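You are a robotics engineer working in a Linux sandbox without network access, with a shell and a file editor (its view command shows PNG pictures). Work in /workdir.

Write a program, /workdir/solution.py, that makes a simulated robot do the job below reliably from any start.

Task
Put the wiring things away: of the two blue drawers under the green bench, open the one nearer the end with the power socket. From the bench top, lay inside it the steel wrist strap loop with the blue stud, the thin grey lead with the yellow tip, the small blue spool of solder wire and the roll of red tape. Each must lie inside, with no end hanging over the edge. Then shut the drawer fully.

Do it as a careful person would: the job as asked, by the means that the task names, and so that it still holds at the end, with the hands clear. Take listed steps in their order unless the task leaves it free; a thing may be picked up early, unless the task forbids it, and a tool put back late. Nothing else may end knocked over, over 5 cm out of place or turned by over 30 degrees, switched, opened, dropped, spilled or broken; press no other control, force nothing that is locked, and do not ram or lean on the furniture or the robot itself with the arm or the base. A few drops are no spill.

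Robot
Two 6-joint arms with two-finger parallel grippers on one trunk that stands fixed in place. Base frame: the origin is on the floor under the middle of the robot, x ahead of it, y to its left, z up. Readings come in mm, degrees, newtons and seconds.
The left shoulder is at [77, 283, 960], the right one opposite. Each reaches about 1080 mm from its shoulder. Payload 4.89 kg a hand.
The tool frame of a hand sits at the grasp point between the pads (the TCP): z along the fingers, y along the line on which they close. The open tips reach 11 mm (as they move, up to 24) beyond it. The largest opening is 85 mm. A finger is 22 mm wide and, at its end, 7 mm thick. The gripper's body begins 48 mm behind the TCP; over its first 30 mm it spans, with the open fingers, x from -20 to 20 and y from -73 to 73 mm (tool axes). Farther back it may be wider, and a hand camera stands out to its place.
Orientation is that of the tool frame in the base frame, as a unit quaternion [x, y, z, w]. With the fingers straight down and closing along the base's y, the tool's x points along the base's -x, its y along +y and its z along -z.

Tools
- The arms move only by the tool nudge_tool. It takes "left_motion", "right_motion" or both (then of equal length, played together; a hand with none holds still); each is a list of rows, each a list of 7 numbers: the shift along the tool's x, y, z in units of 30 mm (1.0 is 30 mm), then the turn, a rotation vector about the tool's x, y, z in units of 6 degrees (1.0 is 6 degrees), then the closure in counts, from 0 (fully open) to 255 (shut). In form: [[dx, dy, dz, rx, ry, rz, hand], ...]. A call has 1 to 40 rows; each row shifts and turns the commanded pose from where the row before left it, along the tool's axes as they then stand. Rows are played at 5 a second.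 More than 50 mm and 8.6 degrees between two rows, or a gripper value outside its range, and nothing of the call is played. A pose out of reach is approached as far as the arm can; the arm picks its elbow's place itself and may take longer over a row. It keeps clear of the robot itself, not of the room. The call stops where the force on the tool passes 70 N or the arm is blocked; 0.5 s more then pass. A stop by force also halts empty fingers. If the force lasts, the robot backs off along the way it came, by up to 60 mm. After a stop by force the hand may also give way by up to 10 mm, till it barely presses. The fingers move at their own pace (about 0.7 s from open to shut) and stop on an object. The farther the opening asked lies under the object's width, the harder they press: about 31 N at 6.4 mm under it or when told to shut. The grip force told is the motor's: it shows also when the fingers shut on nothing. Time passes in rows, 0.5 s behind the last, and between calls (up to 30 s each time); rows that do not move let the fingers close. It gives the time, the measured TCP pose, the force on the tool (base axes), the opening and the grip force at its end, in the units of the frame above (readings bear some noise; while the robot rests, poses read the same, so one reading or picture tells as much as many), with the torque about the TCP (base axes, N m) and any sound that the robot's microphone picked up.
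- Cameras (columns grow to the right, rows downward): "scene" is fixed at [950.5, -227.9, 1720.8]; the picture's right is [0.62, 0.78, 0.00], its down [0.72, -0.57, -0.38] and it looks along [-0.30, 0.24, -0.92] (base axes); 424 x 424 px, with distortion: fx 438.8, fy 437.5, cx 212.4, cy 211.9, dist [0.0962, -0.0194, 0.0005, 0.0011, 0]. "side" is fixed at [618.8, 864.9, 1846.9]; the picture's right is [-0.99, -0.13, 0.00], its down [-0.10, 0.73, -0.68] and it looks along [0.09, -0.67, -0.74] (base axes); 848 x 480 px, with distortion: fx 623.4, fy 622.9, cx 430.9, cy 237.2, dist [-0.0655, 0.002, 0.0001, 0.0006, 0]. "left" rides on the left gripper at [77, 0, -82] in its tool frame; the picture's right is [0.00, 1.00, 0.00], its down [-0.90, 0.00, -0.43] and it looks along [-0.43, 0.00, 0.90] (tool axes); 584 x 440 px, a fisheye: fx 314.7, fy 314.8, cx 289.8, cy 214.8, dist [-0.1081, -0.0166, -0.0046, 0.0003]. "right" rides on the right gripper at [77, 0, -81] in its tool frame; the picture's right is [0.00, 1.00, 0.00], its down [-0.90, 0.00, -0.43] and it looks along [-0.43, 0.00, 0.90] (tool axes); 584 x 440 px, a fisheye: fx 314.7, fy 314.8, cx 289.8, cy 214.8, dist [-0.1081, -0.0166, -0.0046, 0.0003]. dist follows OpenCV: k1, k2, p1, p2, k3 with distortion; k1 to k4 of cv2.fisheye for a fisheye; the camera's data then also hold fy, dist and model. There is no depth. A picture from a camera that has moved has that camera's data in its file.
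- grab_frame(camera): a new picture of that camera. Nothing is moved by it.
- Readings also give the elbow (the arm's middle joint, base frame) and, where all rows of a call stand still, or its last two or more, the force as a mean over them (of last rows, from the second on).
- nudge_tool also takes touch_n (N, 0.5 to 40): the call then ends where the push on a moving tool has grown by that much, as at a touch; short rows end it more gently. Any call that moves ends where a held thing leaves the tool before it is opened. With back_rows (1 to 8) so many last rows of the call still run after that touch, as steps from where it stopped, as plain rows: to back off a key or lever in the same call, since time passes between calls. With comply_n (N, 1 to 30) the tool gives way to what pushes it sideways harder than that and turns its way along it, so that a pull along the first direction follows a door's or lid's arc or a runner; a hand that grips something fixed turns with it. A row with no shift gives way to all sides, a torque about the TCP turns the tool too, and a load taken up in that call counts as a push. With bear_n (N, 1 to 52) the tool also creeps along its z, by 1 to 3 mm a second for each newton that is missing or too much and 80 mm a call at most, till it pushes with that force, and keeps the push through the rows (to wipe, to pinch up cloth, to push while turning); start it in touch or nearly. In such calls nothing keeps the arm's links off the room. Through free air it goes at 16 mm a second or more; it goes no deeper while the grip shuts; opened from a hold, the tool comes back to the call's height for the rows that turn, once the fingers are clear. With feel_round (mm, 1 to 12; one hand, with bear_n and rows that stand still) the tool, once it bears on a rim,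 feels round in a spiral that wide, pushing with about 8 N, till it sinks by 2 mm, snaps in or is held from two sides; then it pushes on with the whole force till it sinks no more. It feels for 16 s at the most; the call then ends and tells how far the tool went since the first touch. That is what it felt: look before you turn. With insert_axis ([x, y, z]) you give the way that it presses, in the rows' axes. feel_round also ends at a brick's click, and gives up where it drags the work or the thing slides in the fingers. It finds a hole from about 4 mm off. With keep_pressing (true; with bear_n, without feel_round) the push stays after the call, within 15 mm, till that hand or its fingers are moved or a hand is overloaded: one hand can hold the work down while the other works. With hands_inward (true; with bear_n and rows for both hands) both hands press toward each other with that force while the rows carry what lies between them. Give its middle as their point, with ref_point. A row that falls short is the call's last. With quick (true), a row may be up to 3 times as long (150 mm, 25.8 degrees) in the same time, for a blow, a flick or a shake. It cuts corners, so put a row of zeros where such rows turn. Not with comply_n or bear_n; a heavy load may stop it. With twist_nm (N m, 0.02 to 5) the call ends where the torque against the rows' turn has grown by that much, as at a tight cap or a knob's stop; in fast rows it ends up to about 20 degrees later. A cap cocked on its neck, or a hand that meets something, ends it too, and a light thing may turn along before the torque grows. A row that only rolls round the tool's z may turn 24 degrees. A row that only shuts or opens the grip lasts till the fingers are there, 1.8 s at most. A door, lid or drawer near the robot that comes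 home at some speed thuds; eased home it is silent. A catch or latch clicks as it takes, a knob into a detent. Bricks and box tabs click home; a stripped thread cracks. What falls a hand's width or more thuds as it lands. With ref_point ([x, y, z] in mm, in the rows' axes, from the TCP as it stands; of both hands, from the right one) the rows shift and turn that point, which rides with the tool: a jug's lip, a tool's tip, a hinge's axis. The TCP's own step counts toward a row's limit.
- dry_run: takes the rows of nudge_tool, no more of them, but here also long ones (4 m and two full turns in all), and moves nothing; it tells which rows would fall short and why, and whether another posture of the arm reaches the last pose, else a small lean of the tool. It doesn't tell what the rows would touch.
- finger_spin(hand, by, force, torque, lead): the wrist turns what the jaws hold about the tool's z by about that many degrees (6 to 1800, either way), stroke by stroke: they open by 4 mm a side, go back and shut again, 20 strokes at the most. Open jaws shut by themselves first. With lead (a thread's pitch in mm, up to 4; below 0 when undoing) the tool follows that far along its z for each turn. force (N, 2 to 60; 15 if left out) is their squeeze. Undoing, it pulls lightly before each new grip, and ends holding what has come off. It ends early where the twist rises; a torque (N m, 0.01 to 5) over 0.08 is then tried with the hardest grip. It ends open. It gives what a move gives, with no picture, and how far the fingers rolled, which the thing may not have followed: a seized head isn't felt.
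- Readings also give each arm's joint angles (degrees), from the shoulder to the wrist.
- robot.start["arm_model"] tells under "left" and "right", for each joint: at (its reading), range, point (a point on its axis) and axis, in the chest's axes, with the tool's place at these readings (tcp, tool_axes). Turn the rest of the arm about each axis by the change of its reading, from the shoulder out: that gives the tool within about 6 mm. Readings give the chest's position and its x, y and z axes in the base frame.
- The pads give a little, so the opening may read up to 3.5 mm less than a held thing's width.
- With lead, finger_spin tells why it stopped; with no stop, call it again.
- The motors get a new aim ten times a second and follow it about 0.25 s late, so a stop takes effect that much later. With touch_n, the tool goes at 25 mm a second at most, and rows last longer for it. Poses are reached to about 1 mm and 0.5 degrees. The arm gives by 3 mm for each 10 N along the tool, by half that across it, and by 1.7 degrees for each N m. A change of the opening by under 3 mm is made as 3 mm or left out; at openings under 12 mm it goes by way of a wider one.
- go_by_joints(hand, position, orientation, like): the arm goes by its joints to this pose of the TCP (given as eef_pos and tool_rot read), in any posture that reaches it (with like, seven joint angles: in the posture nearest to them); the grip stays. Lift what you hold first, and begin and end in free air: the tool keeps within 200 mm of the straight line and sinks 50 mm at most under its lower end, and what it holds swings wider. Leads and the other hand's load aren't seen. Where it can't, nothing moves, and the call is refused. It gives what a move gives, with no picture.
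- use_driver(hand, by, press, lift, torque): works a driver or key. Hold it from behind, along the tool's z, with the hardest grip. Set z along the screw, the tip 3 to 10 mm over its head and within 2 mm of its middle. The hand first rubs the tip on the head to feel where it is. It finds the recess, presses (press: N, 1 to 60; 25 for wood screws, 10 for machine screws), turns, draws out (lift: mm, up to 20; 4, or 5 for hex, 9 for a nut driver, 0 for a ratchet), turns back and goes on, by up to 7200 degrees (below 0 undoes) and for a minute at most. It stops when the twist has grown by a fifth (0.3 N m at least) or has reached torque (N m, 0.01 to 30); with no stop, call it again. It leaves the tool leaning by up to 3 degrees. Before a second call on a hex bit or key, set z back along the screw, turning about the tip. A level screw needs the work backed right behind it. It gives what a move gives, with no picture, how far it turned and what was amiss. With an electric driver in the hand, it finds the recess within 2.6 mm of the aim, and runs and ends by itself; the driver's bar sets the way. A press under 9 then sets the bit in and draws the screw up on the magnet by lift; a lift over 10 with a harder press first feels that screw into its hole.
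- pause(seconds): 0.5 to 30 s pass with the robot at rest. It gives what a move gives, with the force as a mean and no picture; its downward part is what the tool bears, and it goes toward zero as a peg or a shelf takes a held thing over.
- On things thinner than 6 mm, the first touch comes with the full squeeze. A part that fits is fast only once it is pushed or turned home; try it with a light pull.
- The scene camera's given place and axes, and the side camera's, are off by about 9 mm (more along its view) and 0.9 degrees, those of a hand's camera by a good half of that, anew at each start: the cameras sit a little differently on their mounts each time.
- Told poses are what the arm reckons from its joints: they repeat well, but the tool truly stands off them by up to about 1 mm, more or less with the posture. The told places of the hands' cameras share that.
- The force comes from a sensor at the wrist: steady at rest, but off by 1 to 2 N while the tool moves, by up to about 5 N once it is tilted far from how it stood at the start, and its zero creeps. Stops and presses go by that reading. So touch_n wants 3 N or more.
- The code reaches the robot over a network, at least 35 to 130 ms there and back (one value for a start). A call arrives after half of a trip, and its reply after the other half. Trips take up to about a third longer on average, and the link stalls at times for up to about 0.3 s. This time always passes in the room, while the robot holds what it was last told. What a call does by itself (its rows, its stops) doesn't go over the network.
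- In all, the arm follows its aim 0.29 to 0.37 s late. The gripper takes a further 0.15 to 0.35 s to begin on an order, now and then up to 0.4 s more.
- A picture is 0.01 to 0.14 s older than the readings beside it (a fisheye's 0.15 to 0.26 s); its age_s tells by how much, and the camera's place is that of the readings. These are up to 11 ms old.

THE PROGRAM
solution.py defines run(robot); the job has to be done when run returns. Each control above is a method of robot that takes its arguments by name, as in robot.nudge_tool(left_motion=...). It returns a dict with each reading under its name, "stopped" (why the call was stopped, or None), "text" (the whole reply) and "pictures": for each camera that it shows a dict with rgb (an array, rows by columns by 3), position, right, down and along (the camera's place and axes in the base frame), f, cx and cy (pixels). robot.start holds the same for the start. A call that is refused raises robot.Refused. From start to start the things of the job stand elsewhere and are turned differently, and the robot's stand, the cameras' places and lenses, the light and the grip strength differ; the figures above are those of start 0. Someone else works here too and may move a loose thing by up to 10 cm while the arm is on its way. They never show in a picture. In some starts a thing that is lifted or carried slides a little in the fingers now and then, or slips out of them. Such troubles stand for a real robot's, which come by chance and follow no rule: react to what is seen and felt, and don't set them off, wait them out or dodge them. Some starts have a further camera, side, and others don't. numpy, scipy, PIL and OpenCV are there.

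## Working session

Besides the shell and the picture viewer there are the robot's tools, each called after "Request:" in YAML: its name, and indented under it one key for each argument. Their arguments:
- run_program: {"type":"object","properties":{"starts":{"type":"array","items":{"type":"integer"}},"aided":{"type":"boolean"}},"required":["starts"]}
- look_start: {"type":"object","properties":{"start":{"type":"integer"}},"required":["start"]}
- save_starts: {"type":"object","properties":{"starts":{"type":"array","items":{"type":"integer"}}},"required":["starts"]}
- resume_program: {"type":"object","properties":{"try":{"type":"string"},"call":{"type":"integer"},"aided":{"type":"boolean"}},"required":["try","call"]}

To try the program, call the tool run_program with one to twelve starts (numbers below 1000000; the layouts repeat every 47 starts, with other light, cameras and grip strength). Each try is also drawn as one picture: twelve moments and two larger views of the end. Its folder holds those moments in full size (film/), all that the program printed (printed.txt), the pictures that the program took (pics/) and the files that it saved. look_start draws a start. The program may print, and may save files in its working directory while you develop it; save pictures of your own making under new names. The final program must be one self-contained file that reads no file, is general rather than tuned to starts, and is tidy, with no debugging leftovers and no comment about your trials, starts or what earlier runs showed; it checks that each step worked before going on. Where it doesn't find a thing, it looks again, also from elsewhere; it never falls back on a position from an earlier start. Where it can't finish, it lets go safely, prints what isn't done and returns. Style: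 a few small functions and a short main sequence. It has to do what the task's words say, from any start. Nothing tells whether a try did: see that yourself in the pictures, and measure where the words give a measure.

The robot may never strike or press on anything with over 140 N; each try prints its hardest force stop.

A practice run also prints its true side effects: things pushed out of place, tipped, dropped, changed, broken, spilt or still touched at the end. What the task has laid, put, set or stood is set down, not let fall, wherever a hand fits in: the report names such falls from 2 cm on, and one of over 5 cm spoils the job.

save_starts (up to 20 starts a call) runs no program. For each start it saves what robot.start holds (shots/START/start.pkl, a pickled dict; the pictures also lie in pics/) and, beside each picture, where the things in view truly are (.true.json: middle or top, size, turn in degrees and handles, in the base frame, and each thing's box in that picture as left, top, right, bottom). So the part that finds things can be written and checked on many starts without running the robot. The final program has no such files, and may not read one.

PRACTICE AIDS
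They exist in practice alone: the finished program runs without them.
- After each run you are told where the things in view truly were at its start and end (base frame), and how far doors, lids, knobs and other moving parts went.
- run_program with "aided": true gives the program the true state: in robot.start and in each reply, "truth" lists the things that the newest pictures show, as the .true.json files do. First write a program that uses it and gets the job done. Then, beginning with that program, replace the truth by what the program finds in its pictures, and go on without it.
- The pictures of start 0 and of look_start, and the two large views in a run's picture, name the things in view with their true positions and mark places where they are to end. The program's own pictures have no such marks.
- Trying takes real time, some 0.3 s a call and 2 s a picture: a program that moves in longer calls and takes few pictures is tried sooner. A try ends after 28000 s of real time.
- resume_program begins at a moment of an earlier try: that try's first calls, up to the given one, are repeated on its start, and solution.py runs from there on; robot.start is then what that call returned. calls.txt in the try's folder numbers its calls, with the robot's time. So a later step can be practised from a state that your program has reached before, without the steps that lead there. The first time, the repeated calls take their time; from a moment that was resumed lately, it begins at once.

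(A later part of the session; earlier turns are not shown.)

```bash
cd /workdir && wc -l src/*.py && cat src/a_head.py src/b_view.py src/c_find.py
```

```text
  159 src/a_head.py
   78 src/b_view.py
   82 src/c_find.py
  101 src/d_scene.py
  107 src/e_plan.py
  102 src/f_move.py
  195 src/g_job.py
  824 total
"""Put the wrist strap, the lead, the solder spool and the tape away in the bench's drawer.

Lengths are in mm, angles in degrees. A pose is a pair (position, rotation matrix). The bench
frame lies on the floor under the shut drawer's handle: u into the bench, v to the left, z up.
"""
from collections import namedtuple
from itertools import islice, product

import cv2
import numpy as np
from scipy import ndimage
from scipy.spatial import cKDTree
from scipy.spatial.transform import Rotation

UP = np.array([0., 0., 1.])
SIDE = {"left": 1, "right": -1}
OPEN = 85.
MAX_SPAN = 815.  # shoulder to wrist, the elbow all but straight
MAX_ROLL = 172.
CAMERA = np.array([77., 0., -82.])  # in the tool frame
TRUNK = (-300, -570, 700), (210, 570, 815)  # corners of a box round the robot's table
LET_GO = 12.  # how much wider than a thing the fingers open to leave it
HOVER = 90.  # how far back along the fingers a hand waits before it goes in

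# The make of the bench and its drawer, in the bench frame.
TOP, FLOOR, BAR, RIM = 800., 605., 646., 711.  # heights of mat, drawer floor, handle and front
EDGE, MAT_EDGE, FACE, INSIDE = 25., 33.5, 35., 52.  # depths of edges and of the front's two faces
HALF_FRONT, HALF_INSIDE = 198., 184.
TALLEST = 200.  # what stands on the bench is looked for up to this height

Hold = namedtuple("Hold", "depth height tilt width opening")
BY_HANDLE, BY_FRONT = Hold(0., BAR, 25., 12., 30.), Hold((FACE + INSIDE) / 2, RIM - 6, 0., 17., 50.)

Kind = namedtuple("Kind", "colour width height gap")  # gap: from the mat up to the gripping pads
KINDS = {"wrist strap": Kind("blue", 64., 16., 2.5), "lead": Kind("yellow", 7., 7., 1.),
         "solder spool": Kind("blue", 56., 36., 3.), "tape": Kind("red", 62., 19., 2.5)}
GRAIN = 4.
SURE = .6
STUD, TIP = 37., 53.  # from the middle of the strap to its stud, and of the lead to its yellow tip
Sighting = namedtuple("Sighting", "name foot yaw score doubt")
Grasp = namedtuple("Grasp", "hand poses yaw opening")


class Trouble(Exception):
    """A step did not work."""


# ---------------------------------------------------------------- geometry

def unit(v):
    return v / np.linalg.norm(v, axis=-1, keepdims=True)


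def vectors(x, y, z):
    return np.stack(np.broadcast_arrays(x, y, z), -1).astype(float)


def grid(*ranges):
    return np.stack(np.meshgrid(*ranges, indexing="ij"), -1).astype(float)


def heading(yaw):
    return vectors(np.cos(np.radians(yaw)), np.sin(np.radians(yaw)), 0)


def circle(radius, z, count=24):
    return radius * heading(np.arange(count) * 360 / count) + z * UP


def turned(yaw):
    return np.stack([heading(yaw), heading(yaw + 90), UP + 0 * heading(yaw)], -1)


def placed(points, pos, rot):
    """Points given in the frame of a pose, or of many poses, in the base frame."""
    return pos[..., None, :] + points @ np.swapaxes(rot, -1, -2)


def pointing(yaw, tilt=0., roll=0.):
    """Fingers down, their tips swung toward yaw by tilt; with no roll the camera trails."""
    angles = vectors(yaw, 180 - tilt, roll)
    return Rotation.from_euler("ZYZ", angles, degrees=True).as_matrix()


class Frame(namedtuple("Frame", "origin yaw")):
    def base(self, points):
        return self.origin + np.asarray(points, float) @ turned(self.yaw).T

    def local(self, points):
        return (points - self.origin) @ turned(self.yaw)


# ---------------------------------------------------------------- the robot's build

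def shoulder(hand):
    return np.array([60., 420. * SIDE[hand], 960.])


def wrist(hand, pos, axis):
    """The centres of the three wrist joints for a tool at pos that points along axis."""
    third = pos - 242 * axis
    x, y, _ = np.moveaxis(third - shoulder(hand), -1, 0)
    swing = np.arctan2(y, x) + SIDE[hand] * np.arcsin(134 / np.maximum(np.hypot(x, y), 134))
    across = heading(np.degrees(swing) + 90)
    second = third - 100 * unit(np.cross(axis, across))
    return second + 134 * SIDE[hand] * across, second, third


def span(hand, pos, rot):
    return np.linalg.norm(wrist(hand, pos, rot[..., 2])[0] - shoulder(hand), axis=-1)


def roll_of(hand, pos, rot):
    _, second, third = wrist(hand, pos, rot[..., 2])
    x, y, _ = np.moveaxis(np.einsum("...i,...ij->...j", second - third, rot), -1, 0)
    return np.degrees(np.arctan2(-y, x))


def rolled(hand, pos, axis, roll):
    """The tool's rotation when it points along axis with its last joint at roll."""
    _, second, third = wrist(hand, pos, axis)
    zero, roll = unit(second - third), np.radians(roll)[..., None]
    x = np.cos(roll) * zero + np.sin(roll) * np.cross(axis, zero)
    return np.stack([x, np.cross(axis, x), axis], -1)


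def in_reach(hand, pos, rot):
    length = span(hand, pos, rot)
    return (length > 220) & (length < MAX_SPAN) & (abs(roll_of(hand, pos, rot)) < MAX_ROLL)


def tip_reach(opening):
    return np.interp(opening, [0, 30, 45, 60, 72, OPEN], [24, 23.3, 21.8, 19.2, 16, 11])


def hand_balls(opening):
    """Centres (tool frame) and radii of balls that fill the hand; the first 12 are the pads."""
    gap, tip = np.asarray(opening) / 2, tip_reach(opening)
    finger = [(x, gap + out, tip - back, r) for x in (-6, 6)
              for out, back, r in ((4, 5, 5.5), (5, 16, 6.5), (6, 28, 8))]
    finger += [(0, gap + 16, tip - 50, 18), (0, gap / 2 + 34, tip - 73, 19), (0, 48, tip - 95, 19)]
    balls = [(x, side * y, z, r) for x, y, z, r in finger for side in (-1, 1)]
    balls += [(0, -18, -72, 23), (0, 18, -72, 23), (-42, -8, -101, 21), (-42, 8, -101, 21)]
    balls += [(0, 0, z, 42) for z in (-125, -160, -195, -230, -262)] + [(83, 0, -97, 24)]
    return (np.stack([vectors(x, y, z + 0 * gap) for x, y, z, _ in balls], -2),
            np.array([ball[3] for ball in balls]))


def arm_balls(hand, pos, rot):
    """Centres (base frame) and radii of balls that fill the wrist and the forearm."""
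    first, second, third = wrist(hand, pos, rot[..., 2])
    out, line = unit(first - second), first - shoulder(hand)
    length = np.linalg.norm(line, axis=-1, keepdims=True)
    bend = np.arccos(np.clip((392 ** 2 + length ** 2 - 425 ** 2) / (2 * 392 * length), -1, 1))
    fore = (np.sin(bend) * SIDE[hand] * np.cross(line, out) - np.cos(bend) * line) / length
    centres = [second + k * (third - second) for k in (-.2, .15, .5)]
    centres += [first + d * out for d in (-90, -55, -20, 12)]
    centres += [first - 7 * out + d * fore for d in range(40, 300, 40)]
    return np.stack(centres, -2), np.full(len(centres), 45.)


# ---------------------------------------------------------------- pictures

def ramp(values, zero, one):
    return np.clip((values - zero) / (one - zero), 0, 1)


def best_fit(score, guesses, steps):
    """The best of the guesses (rows of numbers), bettered on ever finer grids, and its score."""
    guesses = guesses.reshape(-1, len(steps))
    parts = np.array_split(guesses, len(guesses) // 4000 + 1)
    best = guesses[np.concatenate([score(part) for part in parts]).argmax()]
    around = grid(*[np.arange(-3, 4) * step for step in steps]).reshape(-1, len(steps))
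    for scale in (1, .5, .25):
        scores = score(best + scale * around)
        weights = np.exp(100 * (scores / max(scores.max(), 1e-9) - 1))
        best = best + scale * np.average(around, 0, weights)
    return best, scores.max()


class View:
    """A hand camera's picture, split into layers of colour that can be read at points in space."""

    def __init__(self, picture, mount_error=(0, 0, 0), gain=1.):
        self.picture = picture
        self.axes = np.array([picture["right"], picture["down"], picture["along"]], float)
        self.origin = picture["position"] + mount_error @ self.axes
        self.rgb = cv2.GaussianBlur(np.float32(picture["rgb"]), (0, 0), .8) * gain + 4
        r, g, b = np.moveaxis(np.log(self.rgb), -1, 0)
        mat = ramp(np.hypot(r - g + .44, b - g + .17), .32, .16)
        self.layers = {"mat": mat, "not mat": 1 - mat, "light": 2 * r,
                       "blue": ramp(np.minimum(b - g, b - r - .25), .03, .25),
                       "red": ramp(np.minimum(r - g, r - b), .25, .75),
                       "yellow": ramp(np.minimum(r - b, g - b), .3, .6)}

    def pixels(self, points):
        lens = self.picture
        x, y, z = np.moveaxis(np.float32((points - self.origin) @ self.axes.T), -1, 0)
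        radius = np.hypot(x, y) + 1e-6
        angle = np.arctan2(radius, z)
        scale = angle / radius * np.polyval([*lens["dist"][::-1], 1], angle ** 2)
        pixels = [lens["cy"] + lens["fy"] * scale * y, lens["cx"] + lens["f"] * scale * x]
        return np.where(angle < 1.1, pixels, -1)

    def read(self, layer, points):
        image = self.layers[layer] if isinstance(layer, str) else layer
        return ndimage.map_coordinates(image, self.pixels(points), order=1, cval=np.nan)

    def contrast(self, layer, inner, outer):
        """The share of the pairs of points where the layer shows at the inner one alone."""
        step = np.nan_to_num(self.read(layer, inner) - self.read(layer, outer))
        return np.maximum(np.clip(step, -1, 1).mean(-1), 0)


def calibrate(picture, pos, rot):
    """How a hand camera sits off its told place, by the open pads, and its tint, by the mat."""
    view = View(picture)
    edges = [((11, 44.4, -26.3), (11, 44.4, 8.4), (0, .6, 0)),
             ((11, 49.6, -26.3), (11, 49.6, -3.6), (0, -.6, 0)),
             ((11, 44.4, -26.3), (11, 49.6, -26.3), (0, 0, .8)),
             ((11, 44.4, 8.4), (11, 49.6, 8.4), (0, 0, 1)),
             ((11, 42.6, 10.8), (-10.2, 42.6, 10.8), (0, 0, 1.5)),
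             ((-10.2, 42.6, -26.3), (-10.2, 42.6, 10.8), (0, .7, 0))]
    sides = [np.vstack([(np.linspace(a, b, 8)[1:-1] + np.multiply(sign, across)) * [1, finger, 1]
                        for a, b, across in edges for finger in (1, -1)]) for sign in (1, -1)]
    red = np.sqrt(view.rgb[..., 0])

    def sharpness(errors):
        inner, outer = (view.read(red, placed(side, pos - errors @ view.axes, rot))
                        for side in sides)
        on_finger, on_background = np.split(np.nan_to_num(inner - outer), 2, -1)
        return np.mean(np.sqrt(np.maximum(on_finger, 0)) + np.sqrt(abs(on_background)), -1)

    error, _ = best_fit(sharpness, grid(range(-18, 19), range(-18, 19), range(-24, 25, 2)),
                        (.4, .4, .8))
    mat = view.rgb[view.layers["mat"] > .5]
    return error, [64, 100, 84] / np.median(mat, 0) if len(mat) > 1000 else 1.


# ---------------------------------------------------------------- finding

def find_edge(views):
    """A frame like the bench's, set by the mat's front edge but level with the robot."""
    line = vectors(MAT_EDGE, np.arange(-700, 701, 20), TOP)

    def step(guesses, depths):
        yaw, distance = guesses.T
        sides = [placed(np.vstack([line + [sign * depth, 0, 0] for depth in depths]),
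                        distance[:, None] * heading(yaw), turned(yaw)) for sign in (1, -1)]
        return sum(view.contrast("mat", *sides) for view in views)

    rough, _ = best_fit(lambda guesses: step(guesses, (25, 100)),
                        grid(range(-80, 81, 4), range(250, 1200, 25)), (1.5, 10))
    (yaw, distance), score = best_fit(lambda guesses: step(guesses, (2, 5, 10)), rough, (.7, 3))
    return Frame(distance * heading(yaw), yaw) if score > .1 else None


def find_drawer(view, edge):
    """The bench frame, set by the blue, labelled front nearest the socket's (left) end."""
    ends = grid([FACE], [-1, 1], range(610, 700, 8)).reshape(-1, 3)
    label = grid([FACE], [-1, 1], (689, 693, 697)).reshape(-1, 3)

    def fit(guesses):
        def at(points, half):
            return edge.base(points * [1, half, 1] + guesses[:, None] * [0, 1, 0])
        return np.mean([view.contrast("blue", at(ends, HALF_FRONT - d), at(ends, HALF_FRONT + d))
                        * view.contrast("blue", at(label, 56 + d), at(label, 56 - d))
                        for d in (2, 5, 10)], 0)

    along = grid(range(900, -600, -3))
    fronts = along[fit(along) > .2]
    if not len(fronts):
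        return None
    return Frame(edge.base([0, *best_fit(fit, fronts[:6], (1,))[0], 0]), edge.yaw)


def likeness(view, name, feet, yaws):
    """How well the view shows the thing lying at each of these places, from 0 to 1."""
    colour, width, height, _ = KINDS[name]
    radius = width / 2

    def contrast(layer, inner, outer):
        return view.contrast(layer, *(placed(side, feet, turned(yaws)) for side in (inner, outer)))

    if name == "lead":
        tip = contrast(colour, circle(2.5, 4, 8) + [TIP, 0, 0], circle(9, 4, 8) + [TIP, 0, 0])
        on_mat, along = feet[0, 2] > RIM, range(-64, 42, 7)
        left, right = (contrast("not mat" if on_mat else "light", vectors(along, 1.5 * side, 4),
                                vectors(along, 7.5 * side, 4)) for side in (1, -1))
        return np.cbrt(left * right * tip) if on_mat else np.sqrt(tip) * (.9 + left * right / 10)
    if name == "wrist strap":
        rim = [contrast("light", circle(radius - 1.7, height), circle(radius + out, height))
               for out in (-6, 3)]
        stud = contrast(colour, circle(3, 14, 8) + [STUD, 0, 0], circle(22, 14, 8) + [STUD, 0, 0])
        return (.7 * rim[0] + .3 * rim[1]) * np.sqrt(stud)
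    around = circle(1, 0, 36)
    outline = feet[:, None] + height * ((view.origin - feet) @ around.T < radius)[..., None] * UP
    return view.contrast(colour, outline + (radius - 2.5) * around, outline + (radius + 2.5) * around)


def sight(view, name, places):
    """The best sighting of the thing on a level surface, given as points about 4 mm apart."""
    colour, width, height, _ = KINDS[name]
    mark, clear, turn = {"lead": (TIP, 16, 3), "wrist strap": (STUD, 24, 6),
                         "solder spool": (20, 70, 60), "tape": (25, 70, 60)}[name]
    places = places[view.read(colour, places + (height - 2) * UP) > .4]
    around = view.read(colour, places[:, None] + circle(clear, height, 12))
    places = places[np.nansum(around, -1) < 4]
    if not len(places):
        return Sighting(name, None, 0., 0., np.inf)
    yaws, level = np.arange(0, 360, turn), places[0, 2]
    feet = places[:, None] - mark * heading(yaws)
    (x, y, yaw), score = best_fit(
        lambda guess: likeness(view, name, vectors(*guess.T[:2], level), guess[:, 2]),
        vectors(feet[..., 0], feet[..., 1], yaws), (1.5, 1.5, 1.5))
    foot = np.array([x, y, level])
    ray = view.origin - foot
    doubt = ray @ ray / ray[2] / 60 + 20 * (1 - score)
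    return Sighting(name, foot, yaw if turn < 60 else 0., score, doubt)
```

```bash
cd /workdir && cat src/d_scene.py src/e_plan.py
```

```text
# ---------------------------------------------------------------- what is known of the bench

def outline(name):
    """Centres of balls of radius GRAIN that cover a thing, from the middle of its foot."""
    _, width, height, _ = KINDS[name]
    if name == "lead":
        return vectors(range(-66, 67, 6), 0, GRAIN)
    rings = [circle(width / 2 - GRAIN, z) for z in (GRAIN, height - GRAIN)]
    if name == "wrist strap":
        rings.append(vectors(STUD, (-8, 0, 8), height - GRAIN))
    return np.vstack([*rings, circle(12, height - GRAIN, 6)])


def box_distance(points, low, high):
    return np.linalg.norm(points - np.clip(points, low, high), axis=-1)


class Scene:
    """The bench frame, the drawer's travel, the things seen, and the space not seen to be empty."""

    def __init__(self, frame):
        self.frame, self.pulled, self.things, self.bare = frame, 0., {}, None
        self.space = frame.base(grid(range(55, 700, 6), range(-900, 900, 6),
                                     np.arange(TOP + 5, TOP + TALLEST, 6)))
        self.filled = np.ones(self.space.shape[:3], bool)
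        self.clutter = np.empty((0, 3))

    def stowed(self, name):
        return name in self.things and self.things[name].foot[2] == FLOOR

    def note(self, new):
        """Keep a sighting that is sure or bears out the last one, unless that was a better one."""
        old = self.things.get(new.name)
        moved = np.linalg.norm(new.foot - old.foot) if old and new.score else np.inf
        believed = new.score > (.35 if moved < 12 else SURE)
        if believed and (not old or new.doubt < max(1.3 * old.doubt, moved / 2)):
            self.things[new.name] = new
        return believed

    def see_mat(self, view):
        """Note the space that the view sees through and the things on the mat; name these."""
        mat = self.frame.base(grid(range(10, 720, 4), range(-1100, 900, 4), [TOP]))
        seen = [new for new in (sight(view, name, mat) for name in KINDS) if self.note(new)]
        empty = view.layers["mat"].copy()
        for thing in seen:
            points = placed(outline(thing.name), thing.foot + circle(8, 0, 6), turned(thing.yaw))
            hull = cv2.convexHull(np.int32(view.pixels(points.reshape(-1, 3))[::-1].T.round()))
            if thing.score > .7 and hull.min() >= 0:
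                cv2.fillConvexPoly(empty, hull, 1)
        self.filled[self.filled] = ~(view.read(empty, self.space[self.filled]) > .5)
        lumps, _ = ndimage.label(self.filled, np.ones((3, 3, 3)))
        standing = self.filled & np.isin(lumps, lumps[:, :, 0])
        self.clutter = self.space[standing & ~ndimage.binary_erosion(standing)]
        return [thing.name for thing in seen]

    def see_drawer(self, view):
        """Note where the drawer's floor is bare and the things on it; name these."""
        floor = self.drawer_floor(3)
        light, red, blue = (np.nan_to_num(view.read(layer, floor + 5 * UP), nan=1)
                            for layer in ("light", "red", "blue"))
        plain = (ndimage.morphological_gradient(light, 3) < .45) & (red + blue < .5)
        self.bare = 3 * ndimage.distance_transform_edt(plain)
        return [name for name in KINDS if self.note(sight(view, name, floor))]

    def drawer_floor(self, step):
        return self.frame.base(grid(np.arange(INSIDE - self.pulled, EDGE + 40, step),
                                    np.arange(-HALF_INSIDE, HALF_INSIDE, step), [FLOOR])[:, :, 0])

    def bare_floor(self, points):
        """How far the drawer's floor is bare all round under each point."""
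        cells = (self.frame.local(points)[..., :2] - [INSIDE - self.pulled, -HALF_INSIDE]) / 3
        return ndimage.map_coordinates(self.bare, np.moveaxis(cells, -1, 0), order=1)

    def boxes(self):
        """The bench top, and the drawer's floor, front and walls, in the bench frame."""
        front, half = FACE - self.pulled, HALF_INSIDE
        return [((EDGE, -2000, RIM + 10), (900, 2000, TOP)),
                ((front, -half, FLOOR - 10), (500, half, FLOOR)),
                ((front, -HALF_FRONT, FLOOR), (INSIDE - self.pulled, HALF_FRONT, RIM)),
                ((front, half, FLOOR), (500, half + 3, RIM - 5)),
                ((front, -half - 3, FLOOR), (500, -half, RIM - 5))]

    def room(self, hand, pos, rot, opening, but=None, load=(), ground=None):
        """The free room round arm, hand and load at each pose; pads and load may meet ground."""
        centres, radii = hand_balls(opening)
        arm, arm_radii = arm_balls(hand, pos, rot)
        balls = np.concatenate([placed(np.reshape(load, (-1, 3)), pos, rot),
                                placed(centres, pos, rot), arm], -2)
        radii = np.concatenate([np.full(len(load), GRAIN), radii, arm_radii])
        others = [placed(outline(name), thing.foot, turned(thing.yaw))
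                  for name, thing in self.things.items() if name != but]
        tree = cKDTree(np.vstack([self.clutter, *others]), balanced_tree=False)
        free = np.minimum(tree.query(balls, distance_upper_bound=80)[0] - GRAIN,
                          box_distance(balls, *TRUNK))
        local = self.frame.local(balls)
        for low, high in self.boxes():
            part = np.s_[:, len(load) + 12 if high[2] == ground else 0:]
            free[part] = np.minimum(free[part], box_distance(local[part], low, high))
        return np.minimum((free - radii).min(-1), 30)


# ---------------------------------------------------------------- planning

def backed(pos, rot, distance=HOVER):
    return pos - distance * rot[..., 2], rot


def approach(pos, rot):
    return [backed(pos, rot), (pos, rot)]


def within_reach(hand, pos, rot):
    """The pose, drawn toward the shoulder and rolled back as far as the arm needs."""
    while span(hand, pos, rot) > MAX_SPAN - 10:
        pos = pos + 2 * unit((shoulder(hand) - pos) * [1, 1, 0])
    roll = np.clip(roll_of(hand, pos, rot), 2 - MAX_ROLL, MAX_ROLL - 2)
    return pos, rolled(hand, pos, rot[:, 2], roll)


def path_through(hand, stops, step):
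    """Positions and rotations, a row apart, along straight lines from stop to stop."""
    path = [stops[0]]
    for a, b in zip(stops, stops[1:]):
        for count in range(int(np.linalg.norm(b[0] - a[0]) / step) + 2, 1000):
            pos = np.linspace(a[0], b[0], count)
            rot = rolled(hand, pos, unit(np.linspace(a[1][:, 2], b[1][:, 2], count)),
                         np.linspace(roll_of(hand, *a), roll_of(hand, *b), count))
            if np.linalg.norm(turns(rot), axis=-1).max() < 8.3:
                break
        path += list(zip(pos, rot))[1:]
    return [np.array(part) for part in zip(*path)]


def turns(rot):
    return Rotation.from_matrix(np.swapaxes(rot[:-1], 1, 2) @ rot[1:]).as_rotvec(degrees=True)


def route(scene, hand, start, goal, via=(), **holding):
    """The stops of the lowest free way from start to goal over the via places, or None."""
    places = [start, *[(place, goal[1]) for place in via], goal]
    for height in np.arange(start[0][2], TOP + TALLEST + 150, 50):
        stops = [start, *[within_reach(hand, np.maximum(pos, [-np.inf, -np.inf, height]), rot)
                          for pos, rot in places], goal]
        for way in ([stops] if via else [[start, goal], stops]):
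            pos, rot = path_through(hand, way, 15)
            room = scene.room(hand, pos, rot, **holding)
            at_ends = [room[end] - 2 + np.linalg.norm(pos - pos[end], axis=-1) / 10 for end in (0, -1)]
            if room[-1] > 0 and (room > np.minimum(np.minimum(*at_ends), 12)).all():
                return way
    return None


def grasps(scene, thing, poses):
    """Ways to take the thing that are in reach and free, the best first."""
    turn, tilt, roll = grid(range(0, 360, 10), range(0, 61, 5), (0, 180)).reshape(-1, 3).T
    yaw, skew = thing.yaw + turn, abs((turn + 90) % 180 - 90)
    rot, corner = pointing(yaw, tilt, roll), 11 * np.sin(np.radians(tilt))[:, None]
    tips = thing.foot + corner * heading(yaw) + (corner + KINDS[thing.name].gap) * UP
    pos = tips - tip_reach(KINDS[thing.name].width) * rot[..., 2]
    opening, cost = np.full(len(pos), OPEN), tilt / 25
    if thing.name == "lead":
        opening = np.where(skew * tilt > 700, OPEN, 28 + skew / 2)
        cost += np.where(skew > 70, np.inf, skew / 15 + skew * tilt / 1000)
    if thing.name == "wrist strap":
        pos += 5 * rot[..., 1] * ((skew > 40) * (rot[..., 1] @ heading(thing.yaw)))[:, None]
        cost += np.where(skew > 40, 2.5, skew / 100)
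    found = []
    for hand, (here, facing) in poses.items():
        able = np.flatnonzero(in_reach(hand, pos, rot) & in_reach(hand, *backed(pos, rot))
                              & (tilt + roll > 0) & (cost < np.inf))
        room = np.min([scene.room(hand, *backed(pos[able], rot[able], back), opening[able],
                                  but=thing.name, ground=thing.foot[2])
                       for back in np.linspace(0, HOVER, 4)], 0)
        for i, free in zip(able[room > 0], room[room > 0]):
            far = np.linalg.norm(backed(pos[i], rot[i])[0] - here) > 40
            effort = .3 * far + .3 * min(np.linalg.norm(rot[i] - facing), 1)
            strain = ramp(span(hand, pos[i], rot[i]), MAX_SPAN - 30, MAX_SPAN) / 2
            found.append((cost[i] + 20 / (free + 3) + effort + strain,
                          Grasp(hand, approach(pos[i], rot[i]), yaw[i], opening[i])))
    return [grasp for _, grasp in sorted(found, key=lambda pair: pair[0])]


def in_hand(thing, grasp):
    """The outline of a thing in the frame of the tool; the jaws turn the lead straight."""
    (pos, rot), yaw = grasp.poses[1], grasp.yaw if thing.name == "lead" else thing.yaw
    return (placed(outline(thing.name), thing.foot, turned(yaw)) - pos) @ rot


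def set_downs(scene, thing, grasp):
    """Poses that lay the held thing level in the drawer, those on bare floor first."""
    hand, (pos, rot), load = grasp.hand, grasp.poses[1], in_hand(thing, grasp)
    width = KINDS[thing.name].width
    spins = turned(scene.frame.yaw - grasp.yaw + np.arange(0, 360, 15))
    feet = scene.drawer_floor(7).reshape(-1, 1, 3)
    pos = (feet + spins @ (pos - thing.foot)).reshape(-1, 3)
    rot = np.tile(spins @ rot, (len(feet), 1, 1))
    able = in_reach(hand, pos, rot) & in_reach(hand, *backed(pos, rot))
    pos, rot = pos[able], rot[able]
    bare = scene.bare_floor(placed(np.vstack([load[::2], hand_balls(width)[0][:12]]), pos, rot))
    cost = ramp(bare, 7, 0).max(-1) + ramp(bare, 7, 0).mean(-1) + bare.mean(-1) / 50
    for part in np.array_split(np.argsort(cost), len(cost) // 2000 + 1):
        for back in np.linspace(0, HOVER, 3):
            part = part[scene.room(hand, *backed(pos[part], rot[part], back), width + LET_GO,
                                   but=thing.name, load=load, ground=FLOOR) > 10]
        if len(part):
            yield hand, approach(pos[part[0]], rot[part[0]])
```

```bash
cd /workdir && cat src/f_move.py src/g_job.py; cat dev/dbg.py dev/build.sh dev/lg.sh
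```

```text
# ---------------------------------------------------------------- moving

class Body:
    """The robot with its newest readings."""

    def __init__(self, robot):
        self.robot, self.now = robot, robot.start
        self.closure = dict.fromkeys(SIDE, 0.)
        self.cameras = {hand: calibrate(robot.start["pictures"][hand], *self.pose(hand))
                        for hand in SIDE}

    def pose(self, hand):
        return (np.array(self.now[f"{hand}_eef_pos"]),
                Rotation.from_quat(self.now[f"{hand}_tool_rot"]).as_matrix())

    def width(self, hand):
        return self.now[f"{hand}_width"]

    def holds(self, hand):
        return self.closure[hand] == 255 and self.width(hand) > 2

    def view(self, hand, reply):
        return View(reply["pictures"][hand], *self.cameras[hand])

    def look(self, hand):
        self.grip(hand, OPEN)
        self.now = self.robot.pause(seconds=.5)
        return self.view(hand, self.robot.grab_frame(camera=hand))

    def play(self, hand, rows, **options):
        """Play the rows; tell why they were stopped, if they were."""
        for first in range(0, len(rows), 40):
            self.now = self.robot.nudge_tool(**{f"{hand}_motion": rows[first:first + 40]}, **options)
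            if self.now["stopped"]:
                break
        return self.now["stopped"]

    def can_travel(self, hand, stops):
        pos, rot = path_through(hand, [self.pose(hand), *stops], 40)
        some = np.unique(np.linspace(0, len(pos) - 1, 41).round().astype(int))
        rows = rows_along(pos[some], rot[some], self.closure[hand])
        return "fall short" not in self.robot.dry_run(**{f"{hand}_motion": rows})["text"]

    def move(self, hand, stops, step, **options):
        path = path_through(hand, [self.pose(hand), *stops], step)
        return self.play(hand, rows_along(*path, self.closure[hand]), **options)

    def travel(self, hand, stops):
        stopped = self.move(hand, stops + stops[-1:], 25 if self.holds(hand) else 42)
        if stopped or np.linalg.norm(self.pose(hand)[0] - stops[-1][0]) > 25:
            raise Trouble(f"the {hand} hand did not arrive: {stopped or 'out of reach'}")

    def shift(self, hand, way, step, **options):
        pos, rot = self.pose(hand)
        return self.move(hand, [(pos + way, rot)], step, **options)

    def withdraw(self, hand):
        self.move(hand, [backed(*self.pose(hand))], 15)

    def grip(self, hand, opening):
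        closure = 3. * round(OPEN - min(opening, OPEN))
        if closure != self.closure[hand]:
            self.closure[hand] = closure
            self.play(hand, [[0, 0, 0, 0, 0, 0, closure]])


def rows_along(pos, rot, closure):
    shifts = np.einsum("ni,nij->nj", np.diff(pos, axis=0), rot[:-1])
    return np.c_[shifts / 30, turns(rot) / 6, np.full(len(shifts), closure)].tolist()


def park(body, scene, hand):
    place, here = np.array([350., 680. * SIDE[hand], 1090.]), body.pose(hand)
    if np.linalg.norm(place - here[0]) > 30:
        goal = place, rolled(hand, place, -UP, np.clip(roll_of(hand, *here), -90, 90))
        body.travel(hand, route(scene, hand, here, goal, opening=body.width(hand)) or [goal])


def go(body, scene, options, via=(), **holding):
    """Find the first option (hand, poses, ...) that can be done in full; go to its first pose."""
    for option in islice(options, 40):
        hand, poses = option[:2]
        stops = all(in_reach(hand, *pose) for pose in poses) and route(
            scene, hand, body.pose(hand), poses[0], via, opening=body.width(hand), **holding)
        if stops:
            park(body, scene, "left" if hand == "right" else "right")
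            if body.can_travel(hand, stops + poses[1:]):
                body.travel(hand, stops)
                return option
    raise Trouble("no free way within reach")


def look_from(body, scene, place, tilt, roll):
    """A view from as near that place as a hand's camera gets."""
    rot = pointing(scene.frame.yaw, tilt, roll)
    pose = place - rot @ CAMERA, rot
    hands = sorted(SIDE, key=lambda hand: np.linalg.norm(body.pose(hand)[0] - place)
                   + 20 * max(span(hand, *pose), MAX_SPAN - 100))
    hand, _ = go(body, scene, [(hand, [within_reach(hand, *pose)]) for hand in hands])
    return body.look(hand)


# ---------------------------------------------------------------- the job

def look_over_bench(body, scene, shift=0):
    """Views across the mat from its edge, and down on its middle, from left to right."""
    middle = scene.frame.local(np.zeros(3))[1] + shift
    for index, along in enumerate((390, 130, -130, -390)):
        for depth, tilt in ((-30, 45), (350, 25))[::(-1) ** index]:
            yield look_from(body, scene, scene.frame.base([depth, middle + along, 1160]), tilt, 180)


def look_down_on(body, scene, foot):
    return scene.see_mat(look_from(body, scene, vectors(*foot[:2], 1160), 25, 180))


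def look_inside(body, scene):
    place = scene.frame.base([INSIDE - scene.pulled + 80, 0, 960])
    return scene.see_drawer(look_from(body, scene, place, 0, 0))


def survey(body):
    """Find the bench, what lies on it, and the drawer."""
    views = [body.view(hand, body.robot.start) for hand in SIDE]
    edge = find_edge(views)
    if not edge:
        raise Trouble("the bench is not in sight")
    scene = Scene(edge)
    for view in views:
        scene.see_mat(view)
    for view in look_over_bench(body, scene):
        scene.see_mat(view)
        views.append(view)
    edge = find_edge(views)
    for along in (180, 400, -50):
        frame = find_drawer(look_from(body, scene, edge.base([-225, along, 1080]), 0, 0), edge)
        if frame:
            scene.frame = frame
            return scene
    raise Trouble("the drawer is not in sight")


def drawer_holds(scene, hold, goals):
    for goal, hand, roll in product(goals, SIDE, (90, -90)):
        rot = pointing(scene.frame.yaw, hold.tilt, roll * SIDE[hand])
        start, end = (backed(scene.frame.base([hold.depth - pulled, 0, hold.height]), rot, 8)
                      for pulled in (scene.pulled, goal))
        yield hand, [*approach(*start), end, backed(*end)], goal


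def slide_drawer(body, scene, hold, *goals):
    """Slide the drawer to the first of these travels that an arm can reach; 0 presses it home."""
    hand, poses, goal = go(body, scene, drawer_holds(scene, hold, goals))
    inward = heading(scene.frame.yaw)
    body.grip(hand, hold.opening)
    body.travel(hand, [backed(*poses[1], 40)])
    if not body.move(hand, poses[1:2], 5, touch_n=10):
        body.grip(hand, 0)
    pressed = False
    if abs(body.width(hand) - hold.width) < 4:
        way = scene.pulled - max(goal, 8)
        stopped = body.shift(hand, way * inward, 15, comply_n=8)
        lag = way - (body.pose(hand)[0] - poses[1][0]) @ inward
        if not goal:
            pressed = body.shift(hand, 36 * inward, 1, touch_n=15)
        elif not stopped:
            body.shift(hand, -np.clip(lag, -15, 15) * inward, 5)
        scene.pulled -= (body.pose(hand)[0] - poses[1][0]) @ inward
    body.grip(hand, hold.opening)
    body.withdraw(hand)
    if not (abs(scene.pulled - goal) < 25 if goal else pressed and scene.pulled < 7):
        raise Trouble(f"the drawer stands {scene.pulled:.0f} mm out, not {goal} mm")


def locate(body, scene, name):
    views = (view for shift in (0, 130) for view in look_over_bench(body, scene, shift))
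    while name not in scene.things:
        view = next(views, None)
        if not view:
            raise Trouble("it is not in sight")
        scene.see_mat(view)
    return scene.things[name]


def draw_round(body, grasp):
    """Leaning fingers ride over a lead that lies across them, so one draws its end nearer."""
    (pos, rot), pull = grasp.poses[1], -heading(grasp.yaw)
    lower = (tip_reach(0) - tip_reach(OPEN)) * rot[2, 2] * UP
    body.move(grasp.hand, [(pos + lower, rot)], 5, touch_n=6)
    body.shift(grasp.hand, 70 * pull, 5, touch_n=6)
    body.withdraw(grasp.hand)


def line_up(body, scene, name):
    """Bring a hand over the thing, till its own camera shows the thing lying as expected."""
    for _ in range(8):
        thing = locate(body, scene, name)
        options = grasps(scene, thing, {hand: body.pose(hand) for hand in SIDE})
        grasp = go(body, scene, (one for one in options[:40] if any(set_downs(scene, thing, one))))
        if name not in scene.see_mat(body.look(grasp.hand)):
            del scene.things[name]
            look_down_on(body, scene, thing.foot)
            continue
        seen, (pos, rot) = scene.things[name], grasp.poses[1]
        if np.linalg.norm(seen.foot - thing.foot) < 5 and heading(seen.yaw - thing.yaw)[0] > .99:
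            grasp = grasp._replace(poses=approach(pos + seen.foot - thing.foot, rot))
            del scene.things[name]
            if name != "lead" or grasp.opening < OPEN:
                return seen, grasp
            draw_round(body, grasp)
            scene.see_mat(body.look(grasp.hand))
    raise Trouble("it does not lie where it was seen")


def pick_up(body, thing, grasp):
    hand, (pos, rot), kind = grasp.hand, grasp.poses[1], KINDS[thing.name]
    body.grip(hand, grasp.opening)
    body.travel(hand, [backed(pos, rot, 65)])
    if not body.move(hand, [(pos, rot)] * 2, 5, touch_n=6) or body.pose(hand)[0][2] < pos[2] + 3:
        body.grip(hand, 0)
    if not -7 < body.width(hand) - kind.width < 12:
        body.grip(hand, grasp.opening)
    body.move(hand, [backed(pos, rot, 45 / -rot[2, 2])], 12)
    if not body.holds(hand):
        raise Trouble("the fingers did not get hold of it")


def set_down(body, hand, pose):
    """Lower the held thing till it touches, let go of it there and withdraw."""
    pos, rot = pose
    body.travel(hand, [(pos + 25 * UP, rot)])
    for push in (4, 8):
        body.move(hand, [(pos - 5 * UP, rot)], 3, touch_n=push)
        if body.pose(hand)[0][2] < pos[2] + 14:
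            break
    body.grip(hand, body.width(hand) + LET_GO)
    body.withdraw(hand)


def carry(body, scene, thing, grasp):
    """Take the thing to the drawer by way of the bench's edge above it, or else put it back."""
    hand, load = grasp.hand, in_hand(thing, grasp)
    brink = scene.frame.base([EDGE + 55, np.clip(scene.frame.local(thing.foot)[1], -90, 90), 0])
    try:
        pick_up(body, thing, grasp)
        _, poses = go(body, scene, set_downs(scene, thing, grasp), [brink], load=load)
        set_down(body, hand, poses[1])
    except Trouble:
        if body.holds(hand):
            go(body, scene, [grasp], load=load)
            set_down(body, hand, grasp.poses[1])
        if thing.name in look_down_on(body, scene, body.pose(hand)[0]):
            raise


def put_away(body, scene, name):
    if not scene.stowed(name):
        carry(body, scene, *line_up(body, scene, name))
        if name not in look_inside(body, scene):
            raise Trouble("it does not lie in the drawer")


def tried(step, *arguments):
    """Do a step, again if it does not work; tell whether it did."""
    for _ in range(3):
        try:
            step(*arguments)
            return True
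        except Trouble as trouble:
            print(f"{step.__name__.replace('_', ' ')}", *arguments[2:], "-", trouble)
    return False


def open_drawer(body, scene):
    if scene.pulled < 120:
        slide_drawer(body, scene, BY_HANDLE, 150, 135)
    slide_drawer(body, scene, BY_FRONT, 345, 315, 285, 255)
    look_inside(body, scene)


def shut_drawer(body, scene):
    if scene.pulled > 150:
        slide_drawer(body, scene, BY_FRONT, 125)
    slide_drawer(body, scene, BY_HANDLE, 0)


def run(robot):
    body = Body(robot)
    scene = survey(body)
    if tried(open_drawer, body, scene):
        for name in 2 * list(KINDS):
            tried(put_away, body, scene, name)
    tried(shut_drawer, body, scene)
    for hand in SIDE:
        park(body, scene, hand)


# ---- development logging
import time as _time, traceback as _tb
_log = None
def _w(*a): print(*a, file=_log)
np.set_printoptions(precision=1, suppress=True, linewidth=200)
_TRUE = dict(zip(KINDS, ['steel wrist band','crimped lead','solder wire spool','insulating tape']))
_truth = {}
class _Spy:
    def __init__(s, r): s.r = r; s.start = r.start; s.Refused = r.Refused; s.n = 0
    def __getattr__(s, name):
        def call(**kw):
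            out = getattr(s.r, name)(**kw); s.n += 1
            if name == 'nudge_tool':
                h = 'left' if 'left_motion' in kw else 'right'; rows = kw[h + '_motion']
                heard = [l for l in out['text'].split('\n') if l.startswith('heard')]
                _w('  #%d t%.0f %s %d rows g%d' % (s.n, out['time'], h[0], len(rows), rows[-1][6]), {k: v for k, v in kw.items() if 'motion' not in k} or '', np.array(out[h + '_eef_pos']), 'F', np.array(out[h + '_ft_force']), 'w', out[h + '_width'], (out['stopped'] or '')[:110], *heard)
            if name == 'dry_run' and 'every row' not in out['text']: _w('  dry', out['text'][:260].replace('\n', ' '))
            if name == 'grab_frame':
                _truth.clear(); _truth.update({t['name']: t for t in out.get('truth', [])})
                _w('  #%d pic' % s.n, kw['camera'], 'drawer %s' % _truth.get('links drawer', {}).get('now'))
            return out
        return call
def _wrap(name, fmt=lambda a, r: ''):
    f = globals()[name]
    def g(*a, **k):
        _w(name, *[x for x in a if isinstance(x, (str, int))]); t = _time.process_time()
        try: r = f(*a, **k)
        except Trouble as e: _w(name, 'TROUBLE', e); raise
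        m = fmt(a, r)
        if m: _w(name, '=>', m, 'cpu %.1f' % (_time.process_time() - t))
        return r
    globals()[name] = g
_tilt = lambda R: np.degrees(np.arccos(min(1, -R[2, 2])))
_wrap('survey', lambda a, r: f'{r.frame} ' + ' '.join(f'{t.name}{t.foot}{t.score:.2f}' for t in r.things.values()))
_wrap('slide_drawer', lambda a, r: f'pulled {a[1].pulled:.1f}')
_wrap('line_up', lambda a, r: f'{r[1].hand} tilt {_tilt(r[1].poses[1][1]):.0f} turn {r[1].yaw - r[0].yaw:.0f} span {span(r[1].hand, *r[1].poses[1]):.0f} roll {roll_of(r[1].hand, *r[1].poses[1]):.0f} at {r[1].poses[1][0]}')
_wrap('pick_up'); _wrap('draw_round'); _wrap('set_down', lambda a, r: f'aim {a[-1][0]}'); _wrap('look_inside'); _wrap('look_down_on'); _wrap('put_away')
_note = Scene.note
def _n(s, new):
    r = _note(s, new); T = _truth.get(_TRUE[new.name])
    if new.foot is not None and (s.things.get(new.name) is new or (new.foot[2] == FLOOR and new.score > .25)):
        e = '' if not T else f"err {new.foot - np.array(T['centre']) + 5 * (new.name[0] == 'w') * heading(T['yaw'])} tilt {T.get('tilt')}"
        _w(f'    see {new.name} {new.foot} yaw {new.yaw:.0f} s{new.score:.2f} d{new.doubt:.1f}', 'ok' if r else 'NO', e)
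    return r
Scene.note = _n
_run = run
def run(robot):
    global _log
    _log = open('log.txt', 'w', buffering=1)
    try: _run(_Spy(robot))
    except Exception: _w(_tb.format_exc()); print(_tb.format_exc()[-400:])
    _w('cpu', _time.process_time())
#!/bin/bash
cd /workdir; cat src/*.py > solution.py; [ "$1" = final ] || cat dev/dbg.py >> solution.py
python -c "import solution" && wc -l solution.py
#!/bin/bash
grep -v ' pic ' /workdir/runs/$1/log.txt | sed -n "$2p" | sed -E 's/stopped in row ([0-9]+) \((left|right) hand\): the force on the tool changed by as much as was asked.{0,40}/TOUCH \1 /' | cut -c1-${3:-170}
```

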